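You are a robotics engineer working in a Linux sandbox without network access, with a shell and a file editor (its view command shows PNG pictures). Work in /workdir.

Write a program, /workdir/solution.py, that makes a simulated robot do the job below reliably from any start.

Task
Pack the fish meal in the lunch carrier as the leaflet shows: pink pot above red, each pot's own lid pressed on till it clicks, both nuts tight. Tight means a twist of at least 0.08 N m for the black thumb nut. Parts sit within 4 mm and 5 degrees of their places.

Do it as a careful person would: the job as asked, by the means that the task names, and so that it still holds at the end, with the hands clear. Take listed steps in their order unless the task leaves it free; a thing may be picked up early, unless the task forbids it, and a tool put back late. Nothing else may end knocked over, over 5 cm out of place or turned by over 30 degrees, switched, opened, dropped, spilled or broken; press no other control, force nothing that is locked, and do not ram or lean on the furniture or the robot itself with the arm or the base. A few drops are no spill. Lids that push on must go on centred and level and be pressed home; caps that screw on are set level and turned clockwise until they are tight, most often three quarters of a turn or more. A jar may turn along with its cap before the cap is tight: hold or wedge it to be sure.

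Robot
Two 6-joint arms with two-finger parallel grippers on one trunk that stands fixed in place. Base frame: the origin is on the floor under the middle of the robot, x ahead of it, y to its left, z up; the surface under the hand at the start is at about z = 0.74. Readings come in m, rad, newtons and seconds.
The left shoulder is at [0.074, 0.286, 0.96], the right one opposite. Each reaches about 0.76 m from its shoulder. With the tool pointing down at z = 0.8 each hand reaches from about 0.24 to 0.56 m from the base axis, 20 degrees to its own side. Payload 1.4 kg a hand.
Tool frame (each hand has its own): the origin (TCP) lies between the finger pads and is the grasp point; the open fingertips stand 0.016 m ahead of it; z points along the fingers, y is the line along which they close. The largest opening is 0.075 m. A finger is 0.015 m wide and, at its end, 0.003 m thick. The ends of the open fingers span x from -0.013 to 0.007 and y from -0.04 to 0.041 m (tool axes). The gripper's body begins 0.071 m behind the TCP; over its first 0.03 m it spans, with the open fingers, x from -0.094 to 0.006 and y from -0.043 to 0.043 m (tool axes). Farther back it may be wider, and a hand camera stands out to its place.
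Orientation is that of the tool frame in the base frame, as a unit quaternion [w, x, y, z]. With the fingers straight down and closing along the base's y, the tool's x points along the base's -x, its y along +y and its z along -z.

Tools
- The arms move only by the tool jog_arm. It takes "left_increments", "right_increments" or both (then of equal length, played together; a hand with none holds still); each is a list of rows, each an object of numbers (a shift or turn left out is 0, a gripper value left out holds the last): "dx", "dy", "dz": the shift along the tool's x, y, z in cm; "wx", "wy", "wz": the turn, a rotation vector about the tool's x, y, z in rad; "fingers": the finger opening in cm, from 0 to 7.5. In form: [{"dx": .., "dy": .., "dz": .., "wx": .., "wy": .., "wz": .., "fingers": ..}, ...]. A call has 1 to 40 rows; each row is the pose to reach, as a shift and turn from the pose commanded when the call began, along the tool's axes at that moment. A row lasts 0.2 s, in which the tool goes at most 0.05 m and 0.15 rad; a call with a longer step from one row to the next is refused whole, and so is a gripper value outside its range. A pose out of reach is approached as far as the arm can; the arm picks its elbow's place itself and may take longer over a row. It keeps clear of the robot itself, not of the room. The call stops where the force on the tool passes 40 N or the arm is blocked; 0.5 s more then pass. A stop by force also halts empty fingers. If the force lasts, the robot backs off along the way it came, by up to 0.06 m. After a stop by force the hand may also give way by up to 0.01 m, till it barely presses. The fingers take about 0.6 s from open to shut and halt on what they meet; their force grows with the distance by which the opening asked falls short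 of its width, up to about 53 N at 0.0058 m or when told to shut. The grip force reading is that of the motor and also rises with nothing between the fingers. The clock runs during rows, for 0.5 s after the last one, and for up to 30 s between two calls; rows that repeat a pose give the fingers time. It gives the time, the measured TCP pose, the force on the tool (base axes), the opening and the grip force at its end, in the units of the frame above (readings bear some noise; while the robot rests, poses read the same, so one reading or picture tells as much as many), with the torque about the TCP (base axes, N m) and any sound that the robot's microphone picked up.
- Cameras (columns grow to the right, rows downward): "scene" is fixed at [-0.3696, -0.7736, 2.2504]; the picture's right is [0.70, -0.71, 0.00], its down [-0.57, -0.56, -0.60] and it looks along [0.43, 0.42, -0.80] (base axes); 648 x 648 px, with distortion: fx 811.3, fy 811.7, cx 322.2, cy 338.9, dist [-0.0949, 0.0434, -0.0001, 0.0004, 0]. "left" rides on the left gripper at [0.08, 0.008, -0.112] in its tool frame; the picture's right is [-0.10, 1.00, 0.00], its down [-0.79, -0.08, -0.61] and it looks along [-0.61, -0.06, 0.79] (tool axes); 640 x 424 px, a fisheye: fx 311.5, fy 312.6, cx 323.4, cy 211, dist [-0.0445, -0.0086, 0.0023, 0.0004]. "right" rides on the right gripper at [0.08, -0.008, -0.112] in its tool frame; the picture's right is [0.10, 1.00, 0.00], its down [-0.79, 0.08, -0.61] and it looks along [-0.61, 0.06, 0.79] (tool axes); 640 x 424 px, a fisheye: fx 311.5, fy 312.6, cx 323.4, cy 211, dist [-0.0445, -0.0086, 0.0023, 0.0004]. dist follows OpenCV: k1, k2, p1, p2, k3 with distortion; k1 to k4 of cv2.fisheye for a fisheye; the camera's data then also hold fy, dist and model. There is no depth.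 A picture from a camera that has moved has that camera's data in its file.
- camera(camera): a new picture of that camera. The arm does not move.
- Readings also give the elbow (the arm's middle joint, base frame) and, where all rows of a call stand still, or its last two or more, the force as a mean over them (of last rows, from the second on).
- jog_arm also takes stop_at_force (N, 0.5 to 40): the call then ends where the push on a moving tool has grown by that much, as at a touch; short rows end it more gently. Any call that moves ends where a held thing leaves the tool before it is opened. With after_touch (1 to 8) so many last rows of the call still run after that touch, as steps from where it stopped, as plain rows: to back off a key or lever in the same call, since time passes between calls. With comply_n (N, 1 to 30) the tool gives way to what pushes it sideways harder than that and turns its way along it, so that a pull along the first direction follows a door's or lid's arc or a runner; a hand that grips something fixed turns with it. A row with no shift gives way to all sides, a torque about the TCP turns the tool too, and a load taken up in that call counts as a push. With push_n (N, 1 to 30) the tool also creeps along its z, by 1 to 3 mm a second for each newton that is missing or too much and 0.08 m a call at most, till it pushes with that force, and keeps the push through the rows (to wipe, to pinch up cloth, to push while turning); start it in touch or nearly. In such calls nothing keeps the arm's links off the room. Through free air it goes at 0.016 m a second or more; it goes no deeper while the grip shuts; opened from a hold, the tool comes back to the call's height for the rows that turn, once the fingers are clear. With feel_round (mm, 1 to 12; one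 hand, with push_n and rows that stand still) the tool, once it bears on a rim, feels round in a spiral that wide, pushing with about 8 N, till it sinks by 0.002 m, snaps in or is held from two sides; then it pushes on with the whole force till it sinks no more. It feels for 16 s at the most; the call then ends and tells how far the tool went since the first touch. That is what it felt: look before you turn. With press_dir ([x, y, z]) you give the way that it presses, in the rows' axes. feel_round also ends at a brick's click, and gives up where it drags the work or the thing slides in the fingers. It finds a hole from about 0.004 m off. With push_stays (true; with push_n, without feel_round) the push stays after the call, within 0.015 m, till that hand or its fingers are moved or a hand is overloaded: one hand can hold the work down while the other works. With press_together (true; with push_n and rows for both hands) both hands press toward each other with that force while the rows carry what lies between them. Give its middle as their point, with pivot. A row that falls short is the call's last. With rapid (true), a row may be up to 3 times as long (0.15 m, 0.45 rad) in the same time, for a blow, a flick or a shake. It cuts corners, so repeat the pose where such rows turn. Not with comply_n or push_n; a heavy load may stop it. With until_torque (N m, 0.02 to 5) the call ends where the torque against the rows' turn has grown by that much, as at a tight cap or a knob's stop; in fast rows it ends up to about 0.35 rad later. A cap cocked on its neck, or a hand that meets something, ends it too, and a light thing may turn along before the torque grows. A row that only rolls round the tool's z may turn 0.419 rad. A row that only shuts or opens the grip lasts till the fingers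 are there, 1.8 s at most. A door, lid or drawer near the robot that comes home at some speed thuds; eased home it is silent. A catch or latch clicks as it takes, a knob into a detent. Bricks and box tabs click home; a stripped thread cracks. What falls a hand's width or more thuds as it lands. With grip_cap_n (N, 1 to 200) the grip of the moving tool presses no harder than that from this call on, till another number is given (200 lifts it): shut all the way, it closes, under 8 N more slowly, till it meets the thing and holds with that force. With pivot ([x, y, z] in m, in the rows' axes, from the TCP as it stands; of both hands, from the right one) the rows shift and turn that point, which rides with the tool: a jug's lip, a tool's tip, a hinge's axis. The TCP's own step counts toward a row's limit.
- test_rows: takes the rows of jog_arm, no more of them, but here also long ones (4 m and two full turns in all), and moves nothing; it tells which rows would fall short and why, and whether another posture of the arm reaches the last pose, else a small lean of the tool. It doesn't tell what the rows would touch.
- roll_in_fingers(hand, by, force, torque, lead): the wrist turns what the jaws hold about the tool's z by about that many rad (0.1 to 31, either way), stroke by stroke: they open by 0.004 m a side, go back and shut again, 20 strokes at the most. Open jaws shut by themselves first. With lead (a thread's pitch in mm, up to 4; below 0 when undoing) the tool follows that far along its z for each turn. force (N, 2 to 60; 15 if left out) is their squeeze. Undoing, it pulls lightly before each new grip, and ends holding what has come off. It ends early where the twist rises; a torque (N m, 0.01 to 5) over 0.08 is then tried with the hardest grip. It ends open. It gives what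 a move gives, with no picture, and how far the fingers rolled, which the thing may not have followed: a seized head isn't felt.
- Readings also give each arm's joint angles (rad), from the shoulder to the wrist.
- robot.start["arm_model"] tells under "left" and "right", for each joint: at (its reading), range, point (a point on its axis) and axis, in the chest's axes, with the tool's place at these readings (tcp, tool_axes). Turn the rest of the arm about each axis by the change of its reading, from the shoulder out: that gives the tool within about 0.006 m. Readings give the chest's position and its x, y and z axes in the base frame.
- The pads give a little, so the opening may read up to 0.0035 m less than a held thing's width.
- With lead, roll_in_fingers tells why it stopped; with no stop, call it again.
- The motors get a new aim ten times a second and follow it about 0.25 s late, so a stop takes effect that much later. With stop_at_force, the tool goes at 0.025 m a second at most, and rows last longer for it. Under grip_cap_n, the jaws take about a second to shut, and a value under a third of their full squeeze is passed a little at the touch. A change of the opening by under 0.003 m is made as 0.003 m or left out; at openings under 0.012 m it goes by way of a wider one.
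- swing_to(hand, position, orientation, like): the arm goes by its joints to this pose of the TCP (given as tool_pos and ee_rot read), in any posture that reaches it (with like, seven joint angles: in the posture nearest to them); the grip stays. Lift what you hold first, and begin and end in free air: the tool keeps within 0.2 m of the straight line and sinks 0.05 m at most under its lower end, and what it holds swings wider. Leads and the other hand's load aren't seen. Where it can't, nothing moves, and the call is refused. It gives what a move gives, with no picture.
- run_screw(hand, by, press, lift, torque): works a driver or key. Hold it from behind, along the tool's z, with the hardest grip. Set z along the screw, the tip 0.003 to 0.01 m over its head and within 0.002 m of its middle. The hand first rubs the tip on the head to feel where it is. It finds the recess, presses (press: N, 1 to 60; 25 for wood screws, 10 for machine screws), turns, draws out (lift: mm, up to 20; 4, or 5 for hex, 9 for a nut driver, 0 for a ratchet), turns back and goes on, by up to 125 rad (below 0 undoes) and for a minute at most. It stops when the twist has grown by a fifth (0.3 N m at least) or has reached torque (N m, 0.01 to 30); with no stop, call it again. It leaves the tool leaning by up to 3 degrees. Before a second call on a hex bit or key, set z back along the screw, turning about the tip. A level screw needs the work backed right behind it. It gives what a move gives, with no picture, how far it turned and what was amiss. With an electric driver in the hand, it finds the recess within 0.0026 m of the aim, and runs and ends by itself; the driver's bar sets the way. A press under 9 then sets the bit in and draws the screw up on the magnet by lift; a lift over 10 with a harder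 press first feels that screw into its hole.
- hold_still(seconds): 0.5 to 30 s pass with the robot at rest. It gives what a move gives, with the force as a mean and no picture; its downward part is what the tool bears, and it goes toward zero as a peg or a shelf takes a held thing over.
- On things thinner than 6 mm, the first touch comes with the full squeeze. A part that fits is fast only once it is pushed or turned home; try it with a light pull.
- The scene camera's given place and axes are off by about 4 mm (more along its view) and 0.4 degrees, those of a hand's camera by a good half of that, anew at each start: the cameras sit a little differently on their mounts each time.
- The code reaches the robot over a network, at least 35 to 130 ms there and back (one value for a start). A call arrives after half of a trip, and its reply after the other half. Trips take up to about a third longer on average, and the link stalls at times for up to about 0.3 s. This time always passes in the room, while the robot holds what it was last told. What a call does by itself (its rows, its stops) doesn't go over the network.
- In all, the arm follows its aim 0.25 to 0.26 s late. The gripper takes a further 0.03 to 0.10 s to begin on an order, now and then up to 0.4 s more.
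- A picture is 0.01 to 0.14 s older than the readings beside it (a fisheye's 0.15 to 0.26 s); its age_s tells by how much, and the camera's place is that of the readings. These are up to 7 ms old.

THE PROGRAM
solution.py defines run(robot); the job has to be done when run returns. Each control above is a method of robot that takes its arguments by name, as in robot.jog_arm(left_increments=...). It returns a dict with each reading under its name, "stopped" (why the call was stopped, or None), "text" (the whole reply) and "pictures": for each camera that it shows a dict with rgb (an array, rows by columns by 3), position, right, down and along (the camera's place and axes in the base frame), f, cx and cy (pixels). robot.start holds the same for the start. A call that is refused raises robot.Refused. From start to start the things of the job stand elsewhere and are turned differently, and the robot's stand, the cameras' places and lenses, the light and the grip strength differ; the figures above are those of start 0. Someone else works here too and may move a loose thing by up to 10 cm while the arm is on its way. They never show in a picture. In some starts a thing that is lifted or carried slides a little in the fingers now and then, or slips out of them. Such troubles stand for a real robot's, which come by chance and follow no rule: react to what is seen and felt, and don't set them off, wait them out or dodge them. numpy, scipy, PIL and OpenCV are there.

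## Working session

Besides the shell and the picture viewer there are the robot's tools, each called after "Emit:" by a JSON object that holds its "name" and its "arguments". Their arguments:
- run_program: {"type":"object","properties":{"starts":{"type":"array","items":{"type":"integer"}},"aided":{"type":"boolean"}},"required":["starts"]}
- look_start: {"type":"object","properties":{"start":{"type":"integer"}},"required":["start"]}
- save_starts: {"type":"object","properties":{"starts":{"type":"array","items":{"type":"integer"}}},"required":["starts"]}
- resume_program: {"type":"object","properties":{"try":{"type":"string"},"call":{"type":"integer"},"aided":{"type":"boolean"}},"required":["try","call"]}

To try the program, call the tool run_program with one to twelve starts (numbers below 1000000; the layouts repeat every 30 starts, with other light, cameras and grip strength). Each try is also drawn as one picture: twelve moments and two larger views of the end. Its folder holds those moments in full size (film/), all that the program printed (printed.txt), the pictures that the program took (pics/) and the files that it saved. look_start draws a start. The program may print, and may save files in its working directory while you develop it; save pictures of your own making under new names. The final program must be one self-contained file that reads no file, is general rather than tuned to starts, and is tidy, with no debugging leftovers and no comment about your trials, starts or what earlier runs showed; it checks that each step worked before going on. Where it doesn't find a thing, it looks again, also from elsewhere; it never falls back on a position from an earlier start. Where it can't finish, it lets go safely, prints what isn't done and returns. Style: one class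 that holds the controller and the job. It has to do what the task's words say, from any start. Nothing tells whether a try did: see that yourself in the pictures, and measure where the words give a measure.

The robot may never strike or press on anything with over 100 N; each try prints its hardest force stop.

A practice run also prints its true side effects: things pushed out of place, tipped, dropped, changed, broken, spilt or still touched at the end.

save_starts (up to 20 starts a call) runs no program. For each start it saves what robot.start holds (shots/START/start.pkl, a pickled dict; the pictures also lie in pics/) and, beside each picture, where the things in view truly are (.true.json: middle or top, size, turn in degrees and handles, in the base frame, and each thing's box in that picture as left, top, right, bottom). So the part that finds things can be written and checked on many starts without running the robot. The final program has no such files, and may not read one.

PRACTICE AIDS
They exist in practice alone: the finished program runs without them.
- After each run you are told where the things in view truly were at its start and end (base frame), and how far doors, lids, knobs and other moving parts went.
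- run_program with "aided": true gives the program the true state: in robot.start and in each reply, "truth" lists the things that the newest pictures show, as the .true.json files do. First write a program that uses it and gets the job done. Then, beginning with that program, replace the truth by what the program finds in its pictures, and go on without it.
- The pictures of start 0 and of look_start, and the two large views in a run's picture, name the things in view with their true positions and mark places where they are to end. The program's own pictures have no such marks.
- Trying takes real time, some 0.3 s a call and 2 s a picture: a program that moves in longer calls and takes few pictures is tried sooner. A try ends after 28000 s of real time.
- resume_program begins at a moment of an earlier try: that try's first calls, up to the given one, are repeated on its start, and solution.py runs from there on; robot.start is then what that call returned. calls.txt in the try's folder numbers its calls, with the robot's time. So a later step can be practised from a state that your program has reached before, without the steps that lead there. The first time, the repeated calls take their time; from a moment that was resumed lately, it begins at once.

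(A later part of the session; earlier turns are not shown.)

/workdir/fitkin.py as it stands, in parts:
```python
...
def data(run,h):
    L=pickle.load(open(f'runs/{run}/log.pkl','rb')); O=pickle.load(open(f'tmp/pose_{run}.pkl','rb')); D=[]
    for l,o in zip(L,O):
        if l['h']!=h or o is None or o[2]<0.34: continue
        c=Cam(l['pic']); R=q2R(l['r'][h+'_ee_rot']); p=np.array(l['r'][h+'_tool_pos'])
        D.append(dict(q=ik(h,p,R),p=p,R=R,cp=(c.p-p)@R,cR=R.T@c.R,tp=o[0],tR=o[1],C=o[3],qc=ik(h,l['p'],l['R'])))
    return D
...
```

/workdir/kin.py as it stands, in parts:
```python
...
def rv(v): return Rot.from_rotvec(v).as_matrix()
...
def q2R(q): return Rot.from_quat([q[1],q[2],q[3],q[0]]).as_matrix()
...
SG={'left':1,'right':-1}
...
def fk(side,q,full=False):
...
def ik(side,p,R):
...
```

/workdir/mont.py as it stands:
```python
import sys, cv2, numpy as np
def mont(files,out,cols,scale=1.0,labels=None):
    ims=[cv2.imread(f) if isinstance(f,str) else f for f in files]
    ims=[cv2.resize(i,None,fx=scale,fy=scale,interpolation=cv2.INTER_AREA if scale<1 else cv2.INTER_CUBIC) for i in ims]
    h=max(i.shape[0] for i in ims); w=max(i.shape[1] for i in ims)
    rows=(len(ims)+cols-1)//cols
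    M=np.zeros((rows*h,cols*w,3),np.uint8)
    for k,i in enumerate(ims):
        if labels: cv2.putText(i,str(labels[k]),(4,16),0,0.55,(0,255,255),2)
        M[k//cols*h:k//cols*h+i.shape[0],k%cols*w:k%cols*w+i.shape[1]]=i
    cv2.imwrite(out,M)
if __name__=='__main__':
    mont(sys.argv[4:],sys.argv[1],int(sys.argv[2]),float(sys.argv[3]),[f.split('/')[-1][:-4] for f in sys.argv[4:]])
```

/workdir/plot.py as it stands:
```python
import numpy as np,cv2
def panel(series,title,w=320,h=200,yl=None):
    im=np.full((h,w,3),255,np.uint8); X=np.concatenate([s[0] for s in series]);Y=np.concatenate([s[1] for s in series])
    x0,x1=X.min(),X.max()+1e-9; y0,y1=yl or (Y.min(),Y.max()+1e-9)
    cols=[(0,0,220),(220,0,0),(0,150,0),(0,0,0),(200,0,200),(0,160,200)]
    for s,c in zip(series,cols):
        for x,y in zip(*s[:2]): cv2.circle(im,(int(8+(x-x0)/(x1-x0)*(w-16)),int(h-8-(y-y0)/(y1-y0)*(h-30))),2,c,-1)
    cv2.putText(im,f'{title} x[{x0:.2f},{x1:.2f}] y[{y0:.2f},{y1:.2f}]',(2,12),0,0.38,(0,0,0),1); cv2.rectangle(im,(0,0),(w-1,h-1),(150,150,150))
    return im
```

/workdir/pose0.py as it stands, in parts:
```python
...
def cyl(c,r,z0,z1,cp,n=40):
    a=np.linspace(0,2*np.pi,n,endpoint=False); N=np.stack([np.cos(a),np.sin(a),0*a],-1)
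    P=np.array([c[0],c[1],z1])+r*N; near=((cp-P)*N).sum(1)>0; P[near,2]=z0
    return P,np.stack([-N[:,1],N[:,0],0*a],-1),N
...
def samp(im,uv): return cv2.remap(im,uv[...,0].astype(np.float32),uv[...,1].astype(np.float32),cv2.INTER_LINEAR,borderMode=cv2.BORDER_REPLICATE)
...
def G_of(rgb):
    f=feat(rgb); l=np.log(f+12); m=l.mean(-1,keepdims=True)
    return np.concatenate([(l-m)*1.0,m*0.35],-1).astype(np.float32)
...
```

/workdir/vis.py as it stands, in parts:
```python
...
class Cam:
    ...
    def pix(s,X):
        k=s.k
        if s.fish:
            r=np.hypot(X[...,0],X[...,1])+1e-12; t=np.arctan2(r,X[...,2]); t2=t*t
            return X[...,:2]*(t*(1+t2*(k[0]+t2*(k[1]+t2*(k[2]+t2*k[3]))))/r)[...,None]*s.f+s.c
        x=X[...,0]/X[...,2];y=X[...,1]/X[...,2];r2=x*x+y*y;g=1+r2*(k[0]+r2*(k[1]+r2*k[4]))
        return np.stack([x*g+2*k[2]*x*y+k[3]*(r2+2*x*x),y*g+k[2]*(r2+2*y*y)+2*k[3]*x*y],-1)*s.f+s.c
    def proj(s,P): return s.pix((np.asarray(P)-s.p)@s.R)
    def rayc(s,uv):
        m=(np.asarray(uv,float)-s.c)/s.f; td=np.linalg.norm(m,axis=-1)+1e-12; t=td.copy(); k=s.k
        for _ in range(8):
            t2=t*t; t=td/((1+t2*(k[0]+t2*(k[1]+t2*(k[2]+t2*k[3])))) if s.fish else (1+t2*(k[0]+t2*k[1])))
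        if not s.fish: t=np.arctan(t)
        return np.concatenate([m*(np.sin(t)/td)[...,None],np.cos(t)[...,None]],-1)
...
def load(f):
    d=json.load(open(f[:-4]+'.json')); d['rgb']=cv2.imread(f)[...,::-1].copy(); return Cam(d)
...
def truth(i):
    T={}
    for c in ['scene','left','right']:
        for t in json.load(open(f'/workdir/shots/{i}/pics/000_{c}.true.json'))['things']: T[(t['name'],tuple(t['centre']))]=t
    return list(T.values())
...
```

View /workdir/tmp/a.png

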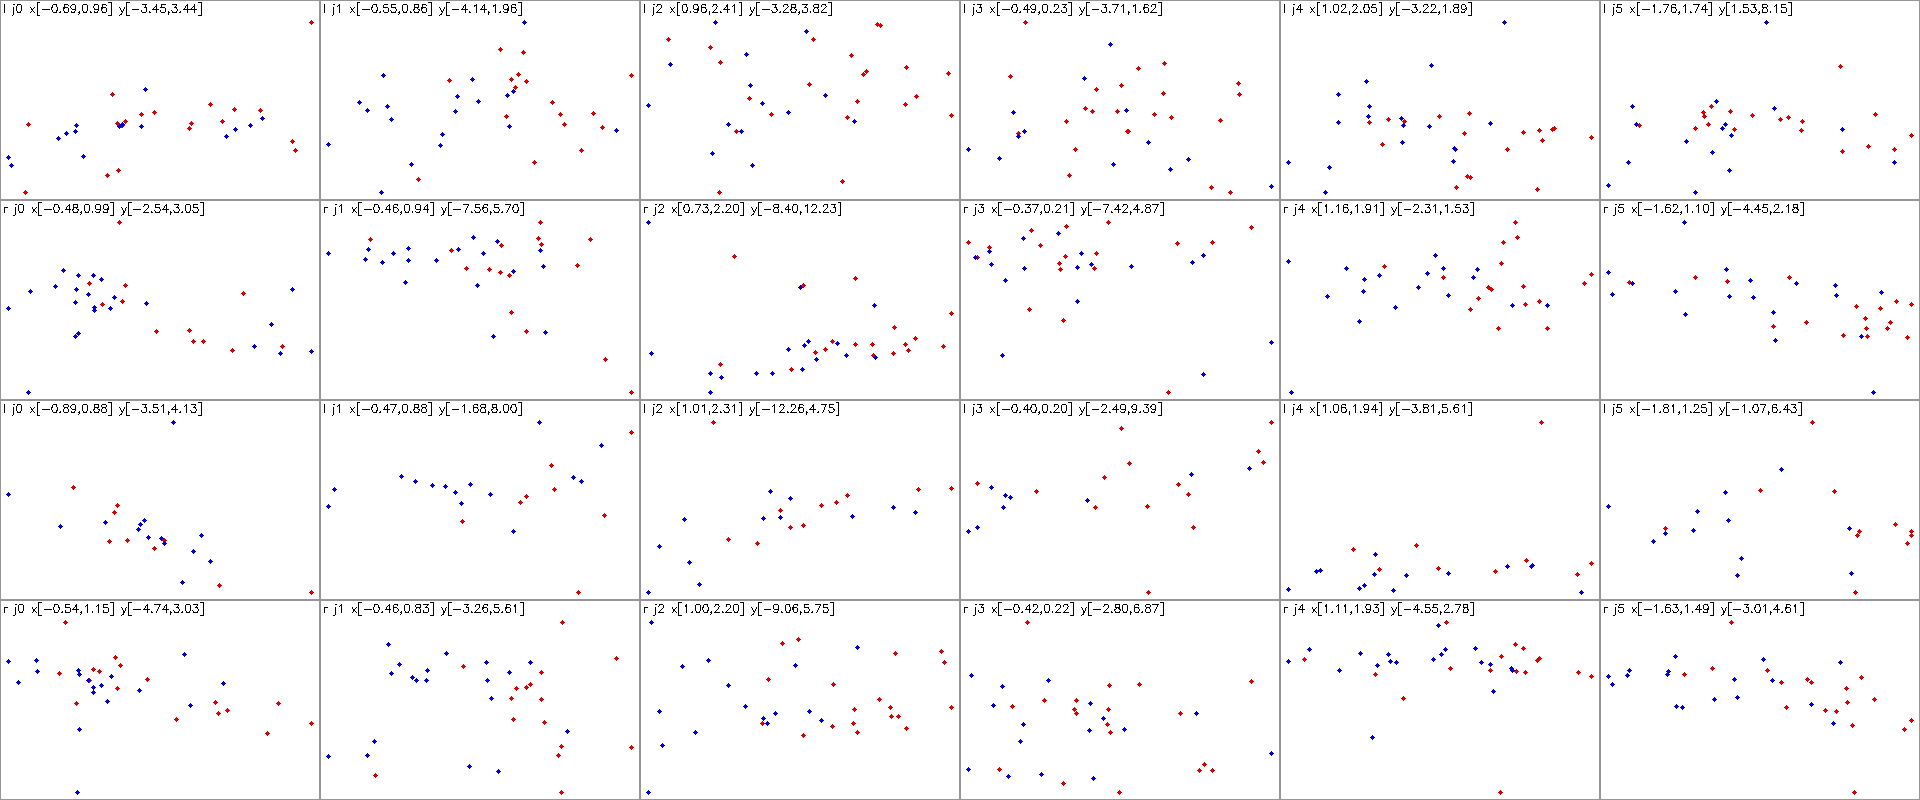

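```bash
cd /workdir; cat > ba.py <<'E'
from vis import *
import pickle,sys
import scipy.sparse as sp
from scipy.sparse.linalg import spsolve
np.set_printoptions(precision=4,suppress=True,linewidth=220)
run=sys.argv[1]
L=pickle.load(open(f'runs/{run}/log.pkl','rb')); O=pickle.load(open(f'tmp/pose_{run}.pkl','rb'))
C=[Cam(l['pic']) for l in L]; N=len(C)
for c,o in zip(C,O):
    if o and o[2]>0.36: c.p,c.R=o[0],o[1]
sift=cv2.SIFT_create(1500,contrastThreshold=0.012,enable_precise_upscale=True); F=[]
for l,c in zip(L,C):
    m=np.load(f'tmp/mask_{run}_{l["h"]}.npy'); m[:150,100:540]=0; m=1-cv2.dilate(m,np.ones((15,15)))
    k,d=sift.detectAndCompute(cv2.cvtColor(c.rgb,cv2.COLOR_RGB2GRAY),m); uv=np.array([x.pt for x in k]); ok=np.array([x.size<14 for x in k])
    d=np.sqrt(d/d.sum(1,keepdims=True)); F.append((uv[ok],d[ok],c.rayc(uv[ok])))
par={}
def find(a):
    while par.setdefault(a,a)!=a: par[a]=par[par[a]]; a=par[a]
    return a
for i in range(N):
    for j in range(i):
        S=F[i][1]@F[j][1].T; b=S.argmax(1); r=np.arange(len(b)); s1=S[r,b]; mut=S.argmax(0)[b]==r; S[r,b]=0; s2=S.max(1)
        ok=mut&((1-s1)<0.55*(1-s2)); a=r[ok]; b=b[ok]
        u=F[i][2][a]@C[i].R.T; v=F[j][2][b]@C[j].R.T; t=C[i].p-C[j].p; t/=np.linalg.norm(t)
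        ok=(np.abs(np.cross(u,v)@t)<0.07)&(F[i][2][a][:,2]>.3)&(F[j][2][b][:,2]>.3); a,b=a[ok],b[ok]
        if len(a)<20: continue
        x=F[i][2][a];y=F[j][2][b]
        E,m=cv2.findEssentialMat(x[:,:2]/x[:,2:],y[:,:2]/y[:,2:],np.eye(3),cv2.USAC_FAST,0.99,0.005)
        if m is None or m.sum()<15: continue
        for p,q in zip(a[m[:,0]>0],b[m[:,0]>0]): par[find((i,p))]=find((j,q))
tr={}
for a in list(par): tr.setdefault(find(a),[]).append(a)
obs=[];X=[]
for t in tr.values():
    if len(t)<4 or len({a[0] for a in t})<len(t): continue
    A=np.zeros((3,3));b=np.zeros(3)
    for i,k in t:
        d=C[i].R@F[i][2][k]; M=np.eye(3)-np.outer(d,d); A+=M;b+=M@C[i].p
    x=np.linalg.solve(A+1e-6*np.eye(3),b)
    if np.linalg.norm(x-[.4,0,.7])>4 or max(np.linalg.norm(C[i].proj(x)-F[i][0][k]) for i,k in t)>35: continue
    for i,k in t: obs.append((i,len(X),*F[i][0][k]))
    X.append(x)
obs=np.array(obs);X=np.array(X); ci=obs[:,0].astype(int);pi=obs[:,1].astype(int);uv=obs[:,2:]; hand=np.array([l['h']=='left' for l in L]).astype(int)
print(len(X),len(obs),np.bincount(ci,minlength=N))
P=np.array([c.p for c in C]);R=np.array([c.R for c in C]);K=np.array([np.r_[C[0].f,C[0].c,C[0].k[:2]]]*2); P0=P.copy();k34=C[0].k[2:]
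def pr(P,R,X,K):
    Y=np.einsum('ni,nij->nj',X[pi]-P[ci],R[ci]);k=K[hand[ci]]; r=np.hypot(Y[:,0],Y[:,1]);t=np.arctan2(r,Y[:,2]);t2=t*t
    return Y[:,:2]*(t*(1+t2*(k[:,4]+t2*(k[:,5]+t2*(k34[0]+t2*k34[1]))))/r)[:,None]*k[:,:2]+k[:,2:4]
for it in range(40):
    u=pr(P,R,X,K); e=uv-u; sc=max(8*0.8**it,0.5); w=np.sqrt(1/(1+(e**2).sum(1)/sc**2)); cols=[];vals=[];h=1e-6
    for k in range(3):
        d=np.eye(3)[k]*h; j=(pr(P,R,X+d,K)-u)/h; vals+=[-j,j,(pr(P,rv(d)@R,X,K)-u)/h]; cols+=[6*ci+k,6*N+12+3*pi+k,6*ci+3+k]
    for k in range(6): vals.append((pr(P,R,X,K+np.eye(6)[k]*h)-u)/h); cols.append(6*N+6*hand[ci]+k)
    n=len(ci); M=6*N+12+3*len(X)
    J=sp.csr_matrix((np.concatenate([(v*w[:,None]).ravel() for v in vals]),(np.tile(np.arange(2*n),len(vals)),np.concatenate([np.repeat(c,2) for c in cols]))),shape=(2*n,M))
    dg=np.r_[np.tile([400.]*3+[10]*3,N),np.full(12,1e-3 if it>12 else 1e9),np.full(3*len(X),3.)]
    g=J.T@(e*w[:,None]).ravel(); g[:6*N]+=(400*np.c_[P0-P,0*P]).ravel()
    H=(J.T@J+sp.diags(dg)).tocsr(); m=6*N+12; B=H[m:,m:].tobsr((3,3)); Bi=sp.bsr_matrix((np.linalg.inv(B.data),B.indices,B.indptr),shape=B.shape); W=H[:m,m:]@Bi
    S=(H[:m,:m]-W@H[m:,:m]).toarray(); dc=np.linalg.solve(S,g[:m]-W@g[m:]); dx=Bi@(g[m:]-H[m:,:m]@dc)
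    d=dc[:6*N].reshape(N,6); P=P+d[:,:3];R=rv(d[:,3:])@R;K=K+dc[6*N:].reshape(2,6);X=X+dx.reshape(-1,3)
print('med res',np.median(np.linalg.norm(e,axis=1)));print(K)
pickle.dump((P,R,K,X,np.bincount(ci,w>0.5,minlength=N),[np.linalg.inv(H[6*i:6*i+6,6*i:6*i+6].toarray()) for i in range(N)]),open(f'tmp/ba_{run}.pkl','wb'))
E
time python ba.py 005_start0; python ba.py 005_start12
```

```text
1166 9049 [ 60 189  92  77  62 179 150  29 178  19  87 128  48 217 191 187 135  58  18  38  83   0  24   5 139 112 160  94 232 168 101 137 141  93 192 157 192 150 179  94 173 173 107  88 105 120 182 163 102 111 124 151 135 133
 144 112  83 173 168 200 241  75 150 153  93 111 136 163 148 127 142 168]
med res 0.2894086776550938
[[312.0565 312.9299 323.6891 210.9347  -0.0452  -0.0087]
 [311.7748 312.6503 324.2146 211.325   -0.0447  -0.0087]]
1236 9537 [ 59 205  59  64  37 173 185  23 155  10  50 157  16 222 198 147 132  21  27  79   0  25  13 131 103 222 132 171 193 243 229 196 165 171 125 160  99  93  84  87 120  91 228 114 170  92 250 103 114 196 170 133  69 157
 185  57 106 232  71 206 125 141 258 203 161 150 138 194 146 203 133 160]
med res 0.2633852955048935
[[311.797  312.8545 324.1731 210.9968  -0.0451  -0.0085]
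 [311.7143 312.552  324.512  211.9597  -0.0464  -0.0076]]
real	0m10.327s
user	0m16.403s
sys	0m0.398s
```

```bash
cd /workdir; cat > fitkin.py <<'E'
from vis import *
import pickle,sys
from scipy.optimize import least_squares
from plot import panel
from mont import mont
np.set_printoptions(precision=2,suppress=True,linewidth=220)
def data(run):
    L=pickle.load(open(f'runs/{run}/log.pkl','rb')); P,RR,K,X,n,Cv=pickle.load(open(f'tmp/ba_{run}.pkl','rb')); D=[]
    for i,l in enumerate(L):
        h=l['h']
        if n[i]<55: continue
        c=Cam(l['pic']); R=q2R(l['r'][h+'_ee_rot']); p=np.array(l['r'][h+'_tool_pos'])
        D.append(dict(i=i,h=h,q=ik(h,p,R),p=p,R=R,cp=np.array([.0795,.0078*SG[h],-.1114]),cR=R.T@c.R,tp=P[i],tR=RR[i],C=Cv[i]*.3**2,qc=ik(h,l['p'],l['R']),qp=ik(L[i-1]['h'],L[i-1]['p'],L[i-1]['R'])))
    return D
if __name__=='__main__':
  ims=[]
  for run in ['005_start0','005_start12']:
        D=data(run); c0=np.array([.35,0,1.05])
        def true(d,x): return c0+rv(x[27:30])@(d['tp']-c0)*(1+x[30])+x[24:27], rv(x[27:30])@d['tR']
        def res(x,raw=False):
            out=[]
            for d in D:
                y=x[:12] if d['h']=='left' else x[12:24]
                p,R=fk(d['h'],d['q']+y[:6]); cp=p+R@(d['cp']+y[6:9]); cR=R@rv(y[9:12])@d['cR']; tp,tR=true(d,x)
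                out.append(np.r_[tp-cp,Rot.from_matrix(tR@cR.T).as_rotvec()])
            out=np.array(out)
            return out if raw else np.r_[np.ravel(out/np.array([.002]*3+[.004]*3)),x[6:9]/.002,x[9:12]/.005,x[18:21]/.002,x[21:24]/.005]
        x=least_squares(res,np.zeros(31),loss='soft_l1').x; e=res(x,True)
        print('gauge',x[24:27]*1e3,np.degrees(x[27:30]),x[30]*100)
        for h,y in (('left',x[:12]),('right',x[12:24])):
            m=np.array([d['h']==h for d in D])
            print(run,h,m.sum(),'dq deg',np.degrees(y[:6]),'cam',y[6:9]*1e3,np.degrees(y[9:12]))
            print('   rms mm',np.sqrt(np.mean(e[m,:3]**2,0))*1e3,'deg',np.degrees(np.sqrt(np.mean(e[m,3:]**2,0))))
            Q=[];DQ=[];dirn=[]
            for d in D:
                if d['h']!=h: continue
                tp,tR=true(d,x); R=tR@(rv(y[9:12])@d['cR']).T; q=ik(h,tp-R@(d['cp']+y[6:9]),R)
                if q is None: continue
                Q.append(d['q']);DQ.append(np.degrees(q-d['q']));dirn.append(d['q']-d['qp'])
            Q,DQ,dirn=map(np.array,(Q,DQ,dirn))
            for j in range(6):
                m=dirn[:,j]>0; xx=Q[:,j]
                ims.append(panel([(xx[m],DQ[m,j]),(xx[~m],DQ[~m,j])],f'{h[0]} j{j}'))
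        print('   meas sd',np.median([np.sqrt(np.diag(d['C'])) for d in D],0)*[1e3,1e3,1e3,57,57,57])
  mont(ims,'tmp/a.png',6)
E
python fitkin.py
```

```text
gauge [ 1.39 -8.22 -0.74] [-0.01 -0.75 -1.16] 0.30564313721075215
005_start0 left 36 dq deg [ 0.51  0.27 -0.13 -1.82 -1.6   4.39] cam [-2.14  0.13 -0.09] [-0.1   0.03 -0.01]
   rms mm [0.69 0.88 0.92] deg [0.17 0.15 0.12]
005_start0 right 25 dq deg [-1.36  0.33  0.26  0.83  0.08 -1.57] cam [-3.09 -0.03 -1.8 ] [-0.07 -0.07  0.01]
   rms mm [0.82 0.6  0.59] deg [0.28 0.17 0.13]
   meas sd [0.22 0.22 0.28 0.02 0.04 0.02]
gauge [-10.67   3.5    4.4 ] [0.09 0.41 0.87] -0.2075843351612888
005_start12 left 35 dq deg [-1.52 -0.04  0.22  4.04 -2.44  2.04] cam [-1.72  0.01 -2.14] [-0.05 -0.33 -0.  ]
   rms mm [0.6  1.11 1.14] deg [0.21 0.18 0.14]
005_start12 right 23 dq deg [ 0.91 -0.06  0.05  2.3   0.72  1.75] cam [-2.16  0.58  0.26] [-0.06 -0.09 -0.02]
   rms mm [0.73 0.67 0.94] deg [0.13 0.14 0.1 ]
   meas sd [0.21 0.2  0.27 0.02 0.04 0.02]
```

View /workdir/tmp/a.png

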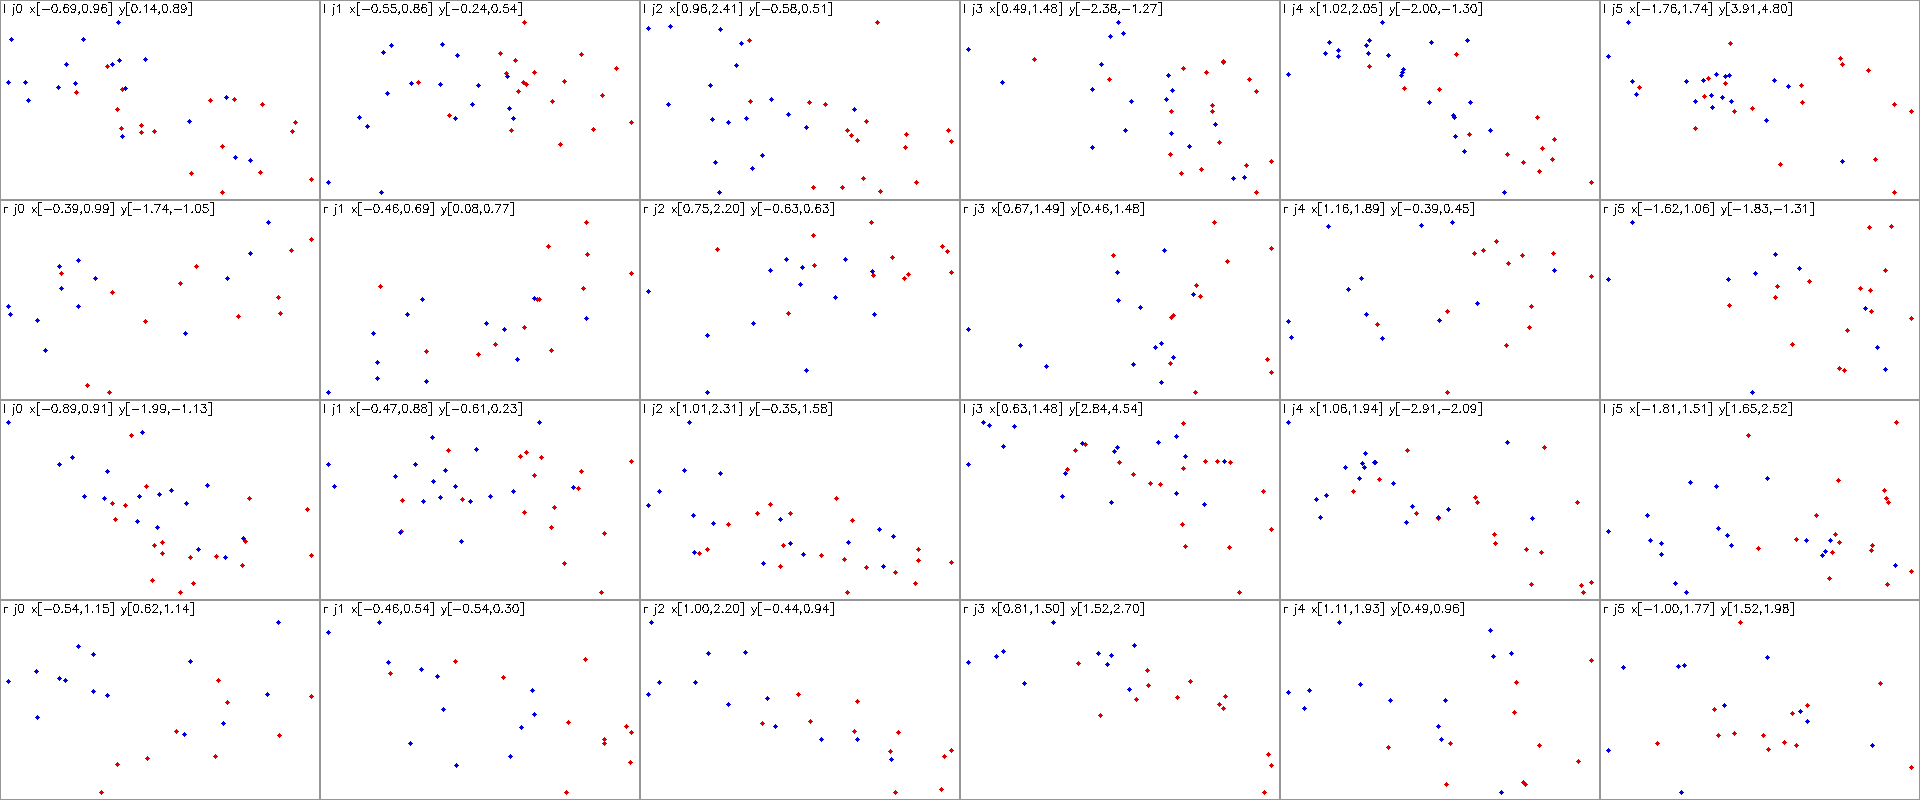

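```bash
cd /workdir; cat > fitkin2.py <<'E'
from fitkin import *
def grav(h,q):
    p,R,P,A=fk(h,q,True); z=R[:,2]
    M=[(1.47,(P[1]+P[2])/2,1),(0.98,(P[2]+P[3])/2,2),(0.47,P[4]*.7+P[3]*.3,3),(0.4,P[4]+0.02*z,4),(0.6,P[4]+0.085*z+0.012*R[:,0],5)]
    return np.array([sum(np.cross(c-P[j],[0,0,-9.81*m])@A[j] for m,c,k in M if k>=j) for j in range(6)])
runs=['005_start0','005_start12']; DD=[data(r) for r in runs]; c0=np.array([.35,0,1.05])
for D in DD:
    for d in D:
        d['g']=grav(d['h'],d['q']); d['dir']=np.sign(d['q']-d['qp']); d['err']=d['qc']-d['q']
print(np.mean([d['g'] for d in DD[0]],0),np.std([d['g'] for d in DD[0]],0))
def run(terms,per=False):
    nt=len(terms)*6*(4 if per else 1)
    def res(X,raw=False):
        out=[];pri=[]
        for k,D in enumerate(DD):
            x=X[31*k:31*k+31]; pri+=[x[6:9]/.002,x[9:12]/.005,x[18:21]/.002,x[21:24]/.005]
            for d in D:
                y=x[:12] if d['h']=='left' else x[12:24]
                T=X[62:].reshape(4,-1)[2*k+(d['h']=='left')] if per else X[62:]
                dq=y[:6]+sum(T[6*i:6*i+6]*f(d) for i,f in enumerate(terms))
                p,R=fk(d['h'],d['q']+dq); cp=p+R@(d['cp']+y[6:9]); cR=R@rv(y[9:12])@d['cR']; G=rv(x[27:30])
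                out.append(np.r_[c0+G@(d['tp']-c0)*(1+x[30])+x[24:27]-cp,Rot.from_matrix(G@d['tR']@cR.T).as_rotvec()])
        out=np.array(out)
        return out if raw else np.r_[np.ravel(out/np.array([.001]*3+[.002]*3)),np.concatenate(pri),X[62:]/0.02]
    X=least_squares(res,np.zeros(62+nt),loss='soft_l1',max_nfev=12).x; e=res(X,True)
    print('   rms mm',np.sqrt(np.mean(e[:,:3]**2,0))*1e3,'deg',np.degrees(np.sqrt(np.mean(e[:,3:]**2,0))))
    print(np.degrees(X[62:].reshape(-1,6)))
    for k in range(2): x=X[31*k:]; print('  ',np.degrees(x[:6]),x[6:9]*1e3,np.degrees(x[12:18]),x[18:21]*1e3,'gauge',x[24:27]*1e3,np.degrees(x[27:30]),x[30]*100)
if __name__=='__main__':
  run([lambda d:d['g'],lambda d:d['dir'],lambda d:np.tanh(d['g']/0.03)*[0,0,0,1,1,1],lambda d:d['err']*100])
  run([lambda d:np.sin(d['q']),lambda d:np.cos(d['q'])],True)
E
time python fitkin2.py
```

```text
[ 0.    6.31  4.98  0.2   0.02 -0.  ] [0.   2.51 0.26 0.25 0.13 0.02]
   rms mm [2.5  1.64 1.65] deg [0.26 0.26 0.25]
[[ 0.    0.03  0.24  0.11  0.04  0.  ]
 [-0.04  0.09 -0.    0.02  0.05 -0.01]
 [-0.    0.    0.    0.07  0.13  0.04]
 [-0.24 -0.1  -0.04 -0.08 -0.07  0.03]]
   [-0.42 -0.53 -1.01 -1.08 -1.18  1.72] [-1.57 -5.05  0.65] [-0.17  0.11  0.01  0.07 -0.28 -0.33] [-4.4  -1.19 -1.25] gauge [-0.78 -1.94 -2.67] [ 0.53 -0.39 -0.75] 0.07298583823152435
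   [-0.9   0.5   0.69  1.16 -2.02  1.14] [-1.13 -2.5  -5.11] [-0.15 -0.13  0.37  0.24  0.26  0.61] [1.01 0.2  3.97] gauge [-9.7  -0.56 -5.99] [0.46 0.14 0.44] 0.20739294689587534
   rms mm [2.08 1.44 1.14] deg [0.25 0.22 0.19]
[[-0.2   0.08  0.18  0.25 -0.09 -0.01]
 [-0.15  0.25  0.02  0.07 -0.02 -0.26]
 [-0.    0.19 -0.22 -0.4  -0.67 -0.09]
 [-0.28 -0.07  0.22 -0.1   0.33  0.58]
 [-0.1  -0.    0.48  0.37  0.23  0.01]
 [ 0.02  0.1  -0.09  0.22 -0.11  0.34]
 [-0.16 -0.05  0.57  0.86 -1.13 -0.02]
 [-0.56  0.43 -0.09  0.45 -0.04  0.28]]
   [-0.32 -0.07 -0.27 -0.41 -0.69  1.61] [-1.32 -4.53  0.2 ] [-0.22  0.29  0.21  0.26 -0.09 -0.32] [-3.63 -1.49 -2.29] gauge [ 0.43 -2.87  0.1 ] [ 0.42 -0.58 -0.81] 0.3133534114300991
   [-0.62  0.43  0.62  1.   -1.2   0.98] [-1.17 -2.58 -4.63] [-0.02  0.11  0.54  0.43  0.24  0.47] [0.12 0.3  1.87] gauge [-8.85  0.1  -2.69] [0.22 0.22 0.52] 0.28673477632726924
real	0m20.899s
user	0m22.391s
sys	0m0.192s
```

```bash
cd /workdir; sed -i "s/X=least_squares(res,np.zeros(62+nt),loss='soft_l1',max_nfev=12).x/X=least_squares(res,np.zeros(62+nt),method='lm').x; X=least_squares(res,X,loss='soft_l1',x_scale=0.002,max_nfev=8).x/" fitkin2.py; time python fitkin2.py
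```

```text
[ 0.    6.31  4.98  0.2   0.02 -0.  ] [0.   2.51 0.26 0.25 0.13 0.02]
   rms mm [0.69 0.74 0.77] deg [0.14 0.14 0.08]
[[ 0.    0.04 -0.3   0.52  0.73 -0.07]
 [-0.05 -0.    0.   -0.   -0.02 -0.  ]
 [-0.    0.    0.    0.11  0.04  0.04]
 [-0.28 -0.05 -0.07 -0.06 -0.02 -0.04]]
   [ 0.59 -0.04  1.61 -2.   -1.65  4.44] [-2.25  0.34  0.26] [-1.31  0.02  2.15  0.5   0.04 -1.45] [-3.29 -0.03 -1.87] gauge [ 0.75 -8.12 -2.19] [-0.01 -0.54 -1.18] 0.2131159972419751
   [-1.63 -0.38  1.92  3.92 -2.59  1.97] [-1.4   0.13 -0.97] [ 0.99 -0.31  1.74  2.06  0.69  1.83] [-2.03  0.69  0.69] gauge [-11.24   3.94   2.95] [0.04 0.59 0.89] -0.2824257285852612
   rms mm [0.55 0.76 0.83] deg [0.12 0.13 0.12]
[[-0.24 -0.12 -0.55  1.96  0.28 -0.01]
 [-0.75  0.31  0.75  1.64  0.1  -0.11]
 [-0.21  0.04 -0.23  0.09  0.3  -0.12]
 [-0.09  0.57  0.47  0.85  0.84 -0.03]
 [-0.18 -0.36 -0.19  0.72 -0.21  0.03]
 [-0.06 -0.33  0.58  1.11  0.36  0.17]
 [-0.19  0.01 -0.03 -0.56  0.7  -0.06]
 [-0.03 -0.06  0.5   0.87  0.67 -0.07]]
   [ 0.77 -0.25  0.33 -2.29 -1.97  4.49] [-2.42  0.07  0.34] [-0.62 -0.14  1.54 -1.9  -0.17 -1.35] [-3.53 -0.16 -2.95] gauge [ 0.6  -8.83 -1.93] [-0.05 -0.55 -1.26] 0.11431449818661549
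   [-1.5  -0.09  0.54  4.15 -3.29  2.16] [-1.85 -0.19 -1.36] [1.1  0.28 0.33 1.3  0.94 1.66] [-2.52  0.67  0.45] gauge [-11.02   3.51   3.74] [-0.02  0.55  0.92] -0.397336550350595
real	0m31.362s
user	0m32.292s
sys	0m0.104s
```

```bash
cd /workdir; cat > geo.py <<'E'
from fitkin import *
from pose0 import G_of,samp,cyl
GA={'005_start0':([1.39,-8.22,-0.74],[-0.01,-0.75,-1.16],0.3056),'005_start12':([-10.67,3.5,4.4],[0.09,0.41,0.87],-0.2076)}
def views(run):
    L=pickle.load(open(f'runs/{run}/log.pkl','rb')); P,RR,K,X,n,Cv=pickle.load(open(f'tmp/ba_{run}.pkl','rb')); V=[]; t,r,s=GA[run]; G=rv(np.radians(r)); c0=np.array([.35,0,1.05])
    for i,l in enumerate(L):
        if n[i]<55: continue
        c=Cam(l['pic']); k=K[int(l['h']=='left')]; c.f=k[:2];c.c=k[2:4];c.k=np.r_[k[4:],c.k[2:]]
        c.p=c0+G@(P[i]-c0)*(1+s/100)+np.array(t)/1e3; c.R=G@RR[i]; m=np.load(f'tmp/mask_{run}_{l["h"]}.npy'); m[:150,100:540]=0; c.mask=cv2.dilate(m,np.ones((9,9))); c.G=G_of(c.rgb); V.append(c)
    return V
def fitg(V,shape,x,Ls=(14,10,6,4,3,2,2),dmax=0.45,sd=0.003):
    x=np.array(x,float);x0=x.copy()
    for L in Ls:
        M=[]
        for c in V:
            P,D=shape(x,c.p)[:2]; X=(P-c.p)@c.R; uv=c.pix(X)
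            ok=(np.abs(uv-[320,212])<[300,208]).all(1)&(X[:,2]>0.02)&(np.linalg.norm(X,axis=1)<dmax)
            ok[ok]=c.mask[uv[ok,1].astype(int),uv[ok,0].astype(int)]==0
            if ok.sum()<5: continue
            P,D,uv=P[ok],D[ok],uv[ok]; t=c.proj(P+D*1e-4)-uv; t/=np.linalg.norm(t,axis=1)[:,None]; n=np.stack([t[:,1],-t[:,0]],1)
            s=np.arange(-L-1,L+1.01,0.5); pr=samp(c.G,uv[:,None]+n[:,None]*s[None,:,None]); g=np.linalg.norm(pr[:,2:]-pr[:,:-2],axis=-1); s=s[1:-1]
            i=np.clip((g*np.exp(-(s/L)**2*0.7)).argmax(1),1,len(s)-2); r=np.arange(len(i)); a,b,cc=g[r,i-1],g[r,i],g[r,i+1]
            off=s[i]+0.5*np.clip(0.5*(a-cc)/(a-2*b+cc-1e-9),-1,1); w=np.minimum(b/0.04,1)*((b>=a)&(b>=cc))
            J=np.array([((c.proj(shape(x+e*1e-6,c.p)[0][ok])-uv)*n).sum(1)/1e-6 for e in np.eye(len(x))]).T; J[np.abs(J)>1e5]=0
            M.append((J,off,w))
        J,off,w0=[np.concatenate(a) for a in zip(*M)]; d=np.zeros(len(x))
        for it in range(6):
            res=off-J@d; w=w0/(1+(res/(L*0.2+.1))**2); d=np.linalg.solve(J.T@(J*w[:,None])+np.eye(len(x))/sd**2,J.T@(w*off)+(x0-x)/sd**2)
        x+=d
    return x,(np.abs(res)<0.6).mean()
if __name__=='__main__':
  np.set_printoptions(precision=1)
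  for run in GA:
    V=views(run)
    for t in truth(int(run.split('start')[1])):
        n=t['name'];z0,z1=t['foot_top_z'];c=t['centre'][:2]
        if 'lid' in n or 'pot' in n or 'nut' in n:
            r=t['size'][0]/2
            def sh(x,cp):
                P,D,N=cyl(x,x[2],x[3],x[4],cp); m=((cp-P)*N).sum(1)>0; P[m]+=N[m]*(x[5]-x[2]); return P,D
            x,q=fitg(V,sh,[*c,r,z0,z1,r]); print(n,(x[:2]-c)*1e3,'rtop,z0,z1,rbot',(x[2:]-[0,z0,z0,0])*1e3,round(q,2))
        elif 'handle' not in n:
            z=z1 if 'tier' in n else z0+0.004
            x,q=fitg(V,lambda x,cp:cyl(x,x[2],x[3],x[3],cp,70),[*c,.0615,z]); print(n,(x[:2]-c)*1e3,'r,z',(x[2:]-[0,z0])*1e3,round(q,2))
E
python geo.py
```

```text
carrier frame [ 2.1 -9.5] r,z [63.3  2.1] 0.59
rice tier [  8.6 -12.7] r,z [61.5 46.9] 0.75
cup tier [  5.2 -11. ] r,z [61.2 46.9] 0.55
cup tier [ 9.2 -9.4] r,z [61.8 48.9] 0.72
red dip pot [ -4.4 -11.9] rtop,z0,z1,rbot [22.7 -0.7 27.2 23.3] 0.94
yellow dip pot [ -2.1 -12. ] rtop,z0,z1,rbot [22.2 -0.3 27.3 23. ] 0.98
pink dip pot [ -6.1 -10. ] rtop,z0,z1,rbot [25.1 -0.4 29.9 24.9] 0.83
green dip pot [ -3.9 -10.3] rtop,z0,z1,rbot [22.4 -0.1 23.  23.5] 0.91
round carrier cover [ 5.6 -8.9] r,z [62.1  5.1] 0.91
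red dip lid [-4.2 -8.6] rtop,z0,z1,rbot [27.8  2.   7.2 27.7] 0.96
yellow dip lid [-6.4 -8.8] rtop,z0,z1,rbot [28.   1.9  8.3 28. ] 0.94
pink dip lid [ -2.4 -10. ] rtop,z0,z1,rbot [28.6  1.1  7.6 28.2] 0.96
green dip lid [ -4.8 -10.1] rtop,z0,z1,rbot [27.7  0.5  7.  27.6] 0.98
black thumb nut [-6.2 -7.3] rtop,z0,z1,rbot [12.3  5.1 12.6 11.7] 0.89
black thumb nut [-4.5 -8.5] rtop,z0,z1,rbot [12.   4.7 12.4 11.7] 0.91
carrier frame [-16.5   4.2] r,z [62.4 11.6] 0.68
rice tier [-16.8   2.3] r,z [61.1 52.3] 0.35
cup tier [-16.4   1.5] r,z [60.9 50.8] 0.42
cup tier [-14.1   0.3] r,z [63.3 54.1] 0.27
red dip pot [-11.7   7. ] rtop,z0,z1,rbot [23.   3.5 30.6 23.1] 0.97
yellow dip pot [-11.9   7.8] rtop,z0,z1,rbot [22.1  1.5 29.  22.4] 0.97
pink dip pot [-10.9   7.4] rtop,z0,z1,rbot [25.5  3.3 33.4 24.5] 0.96
green dip pot [-12.9   6.6] rtop,z0,z1,rbot [22.4  4.9 27.9 23.2] 0.94
round carrier cover [-18.9   0.3] r,z [61.9 11.8] 0.85
red dip lid [-12.4   5.7] rtop,z0,z1,rbot [27.6  7.2 12.7 27.4] 0.98
yellow dip lid [-10.5   6.5] rtop,z0,z1,rbot [28.   7.7 12.5 28.1] 0.95
pink dip lid [-13.4   5.2] rtop,z0,z1,rbot [28.2  6.2 13.4 27.8] 0.98
green dip lid [-11.7   6.1] rtop,z0,z1,rbot [27.6  5.5 11.7 27.5] 0.99
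black thumb nut [1.6 0.9] rtop,z0,z1,rbot [14.7 -0.7 14.3 13.9] 0.46
black thumb nut [-9.2  4.8] rtop,z0,z1,rbot [ 2.2 10.1 19.2 11.7] 0.95
```

```bash
cd /workdir; cat > align.py <<'E'
import geo,pose0
from geo import *
def Glin(rgb,g): return (cv2.GaussianBlur((rgb.astype(np.float32)/255)**g,(0,0),0.6)*(0.8 if g==1 else 1.2))
np.set_printoptions(precision=1)
for run in GA:
    GA[run]=([0,0,0],[0,0,0],0); V=views(run)
    for g in (1,2.2):
        for c in V: c.G=Glin(c.rgb,g)
        A=[];B=[];out=[]
        for t in truth(int(run.split('start')[1])):
            n=t['name'];z0,z1=t['foot_top_z'];c=t['centre'][:2]
            if 'lid' in n or 'pot' in n:
                r=t['size'][0]/2
                def sh(x,cp):
                    P,D,N=cyl(x,x[2],x[3],x[4],cp); m=((cp-P)*N).sum(1)>0; P[m]+=N[m]*(x[5]-x[2]); return P,D
                x,q=fitg(V,sh,[*c,r,z0,z1,r],Ls=(4,3,2,2,2)); out.append(f'{n[:-8]}{n[-3:]} {(x[:2]-c)*1e3} {(x[2:]-[0,z0,z0,0])*1e3}')
            elif 'handle' not in n and 'nut' not in n:
                z=z1 if 'tier' in n else z0+0.004
                x,q=fitg(V,lambda x,cp:cyl(x,x[2],x[3],x[3],cp,70),[*c,.0615,z],Ls=(5,3,2,2,2)); out.append(f'{n[-6:]} {(x[:2]-c)*1e3} {(x[2:]-[0,z0])*1e3}')
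        print(run,g,'; '.join(out))
E
python align.py
cat > fitkin3.py <<'E'
from fitkin import *
np.set_printoptions(precision=2)
for run in ['005_start0','005_start12']:
  for h in ['left','right']:
    D=[d for d in data(run) if d['h']==h]
    def res(x,raw=False):
        out=[]
        for d in D:
            p,R=fk(h,d['q']+x[:6]); cp=p+R@(d['cp']+x[6:9]); cR=R@rv(x[9:12])@d['cR']; b=np.array([.06,.3*SG[h],.96]); G=rv([x[15],x[16],0])
            out.append(np.r_[d['tp']-(b+G@(cp-b)*(1+x[17])+x[12:15]),Rot.from_matrix(d['tR']@(G@cR).T).as_rotvec()])
        out=np.array(out)
        return out if raw else np.r_[np.ravel(out/np.array([.0007]*3+[.002]*3)),x[6:9]/.005,x[9:12]/.005,x[17]/.004]
    x=least_squares(res,np.zeros(18),method='lm').x; x=least_squares(res,x,loss='soft_l1',x_scale=.002).x; e=res(x,True)
    print(run,h,'dq',np.degrees(x[:6]),'cam',x[6:9]*1e3,np.degrees(x[9:12]),'base',x[12:15]*1e3,np.degrees(x[15:17]),'scale%',x[17]*100,'rms',np.sqrt(np.mean(e**2,0))*[1e3,1e3,1e3,57,57,57])
E
python fitkin3.py
```

```text
005_start0 1  frame [-5.4  0.6] [62.7  5.9]; e tier [-2.8 -2. ] [60.7 45.3]; p tier [-3.1 -1.1] [60.  48.8]; p tier [-2.3 -2.2] [59.2 50.1]; redpot [-4.2  1.3] [21.7 -2.1 35.  23.5]; yellowpot [-4.8  0.9] [24.5 -1.5 28.8 23.9]; pinkpot [-4.2  2.3] [24.1 -0.9 30.3 23.9]; greenpot [-4.6  1.4] [21.9 -1.  28.1 23.8];  cover [-5.3 -1.6] [61.2  6.8]; redlid [-4.4  1.3] [27.1  8.2  7.9 27.1]; yellowlid [-4.3  1.8] [27.1  8.6  8.4 27.4]; pinklid [-4.4  0.6] [27.1  7.6  7.2 27.3]; greenlid [-4.1  1.1] [26.9  6.7  7.2 26.7]
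005_start0 2.2  frame [-4.7  0.7] [63.4  4. ]; e tier [-3.5 -2. ] [60.1 45.9]; p tier [-3.8 -1.4] [59.7 48.8]; p tier [-2.6 -2. ] [59.2 50.2]; redpot [-4.6  1.3] [23.4 -2.5 30.4 23.7]; yellowpot [-4.9  0.8] [24.2 -1.8 28.7 23.5]; pinkpot [-4.2  2.3] [23.8 -0.6 30.  23.5]; greenpot [-4.9 -0.1] [23.1  0.4 28.7 24.4];  cover [-5.2 -1.5] [60.9  6.9]; redlid [-4.5  1.4] [26.6  7.9  8.  26.5]; yellowlid [-4.4  1.8] [26.7  8.6  8.1 26.9]; pinklid [-4.4  0.6] [26.6  7.7  7.  26.8]; greenlid [-4.2  1.1] [26.6  7.1  7.1 26.5]
005_start12 1  frame [-3.7 -1.4] [62.8  7.7]; e tier [-1.5 -2.7] [61.2 49.7]; p tier [-1.9 -2.7] [61.2 49.2]; p tier [ 0.3 -2.6] [59.6 50. ]; redpot [-3.3  0.3] [22.3 -0.3 32.8 23.5]; yellowpot [-4.  -0.6] [22.1 -0.9 29.3 23.2]; pinkpot [-3.7  1.2] [24.1 -0.1 31.1 23.8]; greenpot [-3.2  0.5] [21.9  0.5 29.9 23.6];  cover [-2.  -2.2] [61.4  6.2]; redlid [-2.8  0.9] [27.1  8.   8.5 26.9]; yellowlid [-3.1  1.6] [26.9  8.   8.2 27.3]; pinklid [-3.  -0.2] [26.9  8.4  8.9 27.1]; greenlid [-3.3  0.6] [26.8  7.3  8.  26.8]
005_start12 2.2  frame [-3.8 -1.4] [62.9  7.9]; e tier [-1.6 -2.7] [61.  49.8]; p tier [-1.8 -2.7] [61.  49.2]; p tier [-1.8 -1.9] [60.8 48.9]; redpot [-3.6  0.2] [23.8 -0.7 30.8 23.7]; yellowpot [-4.2 -0.7] [21.8 -1.  30.  23.9]; pinkpot [-3.8  1.2] [23.6  0.2 31.3 23.3]; greenpot [-3.8  0.5] [23.5  0.1 28.3 23.4];  cover [-1.9 -2.2] [61.1  6.3]; redlid [-2.8  0.9] [26.4  7.5  8.5 26.4]; yellowlid [-3.2  1.7] [26.5  8.   8.  26.8]; pinklid [-3.  -0.1] [26.5  8.5  8.6 26.7]; greenlid [-3.2  0.6] [26.6  7.5  7.8 26.6]
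005_start0 left dq [-0.56  0.22 -0.02 -2.12 -1.71  4.5 ] cam [-2.    0.11 -0.45] [-0.09 -0.02 -0.  ] base [-7.57  2.29  6.52] [0.18 1.02] scale% -0.5981056738374377 rms [0.64 0.77 0.89 0.12 0.13 0.12]
005_start0 right dq [-0.02  0.33  0.79  0.72 -0.16 -1.32] cam [-3.62 -0.17 -2.93] [-0.12 -0.1   0.  ] base [5.82 1.48 3.59] [-0.27  0.26] scale% -0.03637613513943789 rms [0.47 0.6  0.81 0.13 0.13 0.13]
005_start12 left dq [-0.48  0.24  0.38  3.52 -2.29  2.19] cam [-1.02 -0.56 -2.65] [-0.08 -0.35  0.  ] base [16.35  2.3  -4.09] [-0.25 -0.31] scale% -0.5770894794750168 rms [0.56 0.79 0.76 0.2  0.19 0.13]
005_start12 right dq [0.15 0.33 0.2  1.88 0.8  1.81] cam [-1.55  1.03  0.26] [-0.   -0.09 -0.01] base [ 6.8  -0.55 -3.58] [ 0.07 -0.53] scale% -0.4215286483791205 rms [0.39 0.53 0.7  0.13 0.12 0.1 ]
```

```bash
cd /workdir; cat > caltest.py <<'E'
from fitkin import *
import time
np.set_printoptions(precision=2)
SD=np.r_[np.radians([.5,.4,.5,3,2.5,3]),[.01,.01,.006],[.002]*3,[.004]*3]
NZ=np.radians([.1,.1,.12,.17,.14,.12])
def campose(d,x,n=0):
    p,R=fk(d['h'],d['q']+x[:6]+n); return p+x[6:9]+R@(d['cp']+x[9:12]),R@rv(x[12:15])@d['cR']
def calib(D):
    M=[]
    for i in range(len(D)):
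        for j in range(i):
            A,B=D[i]['f'],D[j]['f']; S=A[0]@B[0].T; b=S.argmax(1); r=np.arange(len(b)); s1=S[r,b]; mut=S.argmax(0)[b]==r; S[r,b]=0
            ok=mut&((1-s1)<0.55*(1-S.max(1))); M+=[(i,j,*u,*v) for u,v in zip(A[1][ok],B[1][b[ok]])]
    M=np.array(M); I,Jx=M[:,0].astype(int),M[:,1].astype(int); n=len(D); sd=np.r_[SD,SD,np.tile(NZ,n)]
    def poses(z):
        x=z*sd; P=[campose(d,x[15*(d['h']=='left'):][:15],x[30+6*i:36+6*i]) for i,d in enumerate(D)]
        return np.array([a[0] for a in P]),np.array([a[1] for a in P])
    def res(P,R):
        u=np.einsum('nij,nj->ni',R[I],M[:,2:5]); v=np.einsum('nij,nj->ni',R[Jx],M[:,5:]); t=P[I]-P[Jx]; a=np.cross(t,u); b=np.cross(t,v)
        return (a*v).sum(1)/np.sqrt((a*a).sum(1)+(b*b).sum(1))
    z=np.zeros(len(sd))
    for it in range(16):
        s=max(0.04*0.7**it,0.0012); e=res(*poses(z)); J=np.array([(res(*poses(z+d*1e-4))-e)/1e-4 for d in np.eye(len(z))]).T
        w=1/(1+(e/s)**2)**2/(2*s)**2; z-=np.linalg.solve(J.T@(J*w[:,None])+np.eye(len(z)),J.T@(w*e)+z)
    return (z*sd)[:30],len(M),(np.abs(e)<0.002).mean()
sift=cv2.SIFT_create(1200,contrastThreshold=0.012,enable_precise_upscale=True); rng=np.random.default_rng(0)
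for run in ['005_start0','005_start12']:
    L=pickle.load(open(f'runs/{run}/log.pkl','rb')); D=data(run)
    for d in D:
        c=Cam(L[d['i']]['pic']); m=np.load(f'tmp/mask_{run}_{d["h"]}.npy'); m[:150,100:540]=0; m=1-cv2.dilate(m,np.ones((15,15)))
        k,de=sift.detectAndCompute(cv2.cvtColor(c.rgb,cv2.COLOR_RGB2GRAY),m); d['f']=(np.sqrt(de/de.sum(1,keepdims=True)),c.rayc(np.array([x.pt for x in k])))
    for t in range(4):
        S=[]
        for h in ('left','right'):
            c=[d for d in D if d['h']==h]; S+=[c[i] for i in rng.choice(len(c),7,False)]
        t0=time.time(); x,n,q=calib(S); P=[campose(d,x[15*(d['h']=='left'):][:15]) for d in D]
        A=np.array([p[0] for p in P]);B=np.array([d['tp'] for d in D]); G=Rot.align_vectors(B-B.mean(0),A-A.mean(0))[0]
        ep=G.apply(A-A.mean(0))-(B-B.mean(0)); er=np.array([Rot.from_matrix(G.as_matrix()@p[1]@d['tR'].T).as_rotvec() for p,d in zip(P,D)])
        print(run,n,round(q,2),'gauge',G.as_rotvec(True),(B.mean(0)-A.mean(0))*1e3,'rms',np.sqrt((ep**2).mean(0))*1e3,np.degrees(np.sqrt((er**2).mean(0))),round(time.time()-t0))
E
python caltest.py
```

```text
005_start0 3981 0.58 gauge [0.29 0.96 0.07] [-0.34  2.94  1.72] rms [1.39 2.56 1.24] [0.33 0.37 0.36] 3
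005_start0 6509 0.65 gauge [0.38 0.89 0.24] [-1.32  2.57  3.01] rms [0.85 2.73 1.31] [0.33 0.36 0.33] 3
005_start0 4630 0.62 gauge [0.3  0.93 0.18] [-0.58  3.27  2.42] rms [1.08 2.89 1.22] [0.37 0.32 0.38] 3
005_start0 4160 0.56 gauge [0.34 0.97 0.22] [-0.15  2.92  1.13] rms [0.86 2.88 1.38] [0.44 0.38 0.4 ] 3
005_start12 5170 0.62 gauge [ 0.01 -0.    0.05] [10.12  1.98 -4.23] rms [1.06 2.17 0.8 ] [0.23 0.38 0.3 ] 3
005_start12 6210 0.69 gauge [-0.15  0.01  0.16] [10.17  1.89 -4.23] rms [0.89 1.41 0.78] [0.21 0.46 0.21] 3
005_start12 7122 0.67 gauge [-0.19 -0.    0.3 ] [ 9.76  1.35 -3.97] rms [0.67 1.63 0.76] [0.28 0.51 0.24] 4
005_start12 5537 0.65 gauge [-0.05 -0.02  0.22] [10.07  1.53 -4.5 ] rms [0.59 0.98 0.8 ] [0.24 0.53 0.21] 3
```

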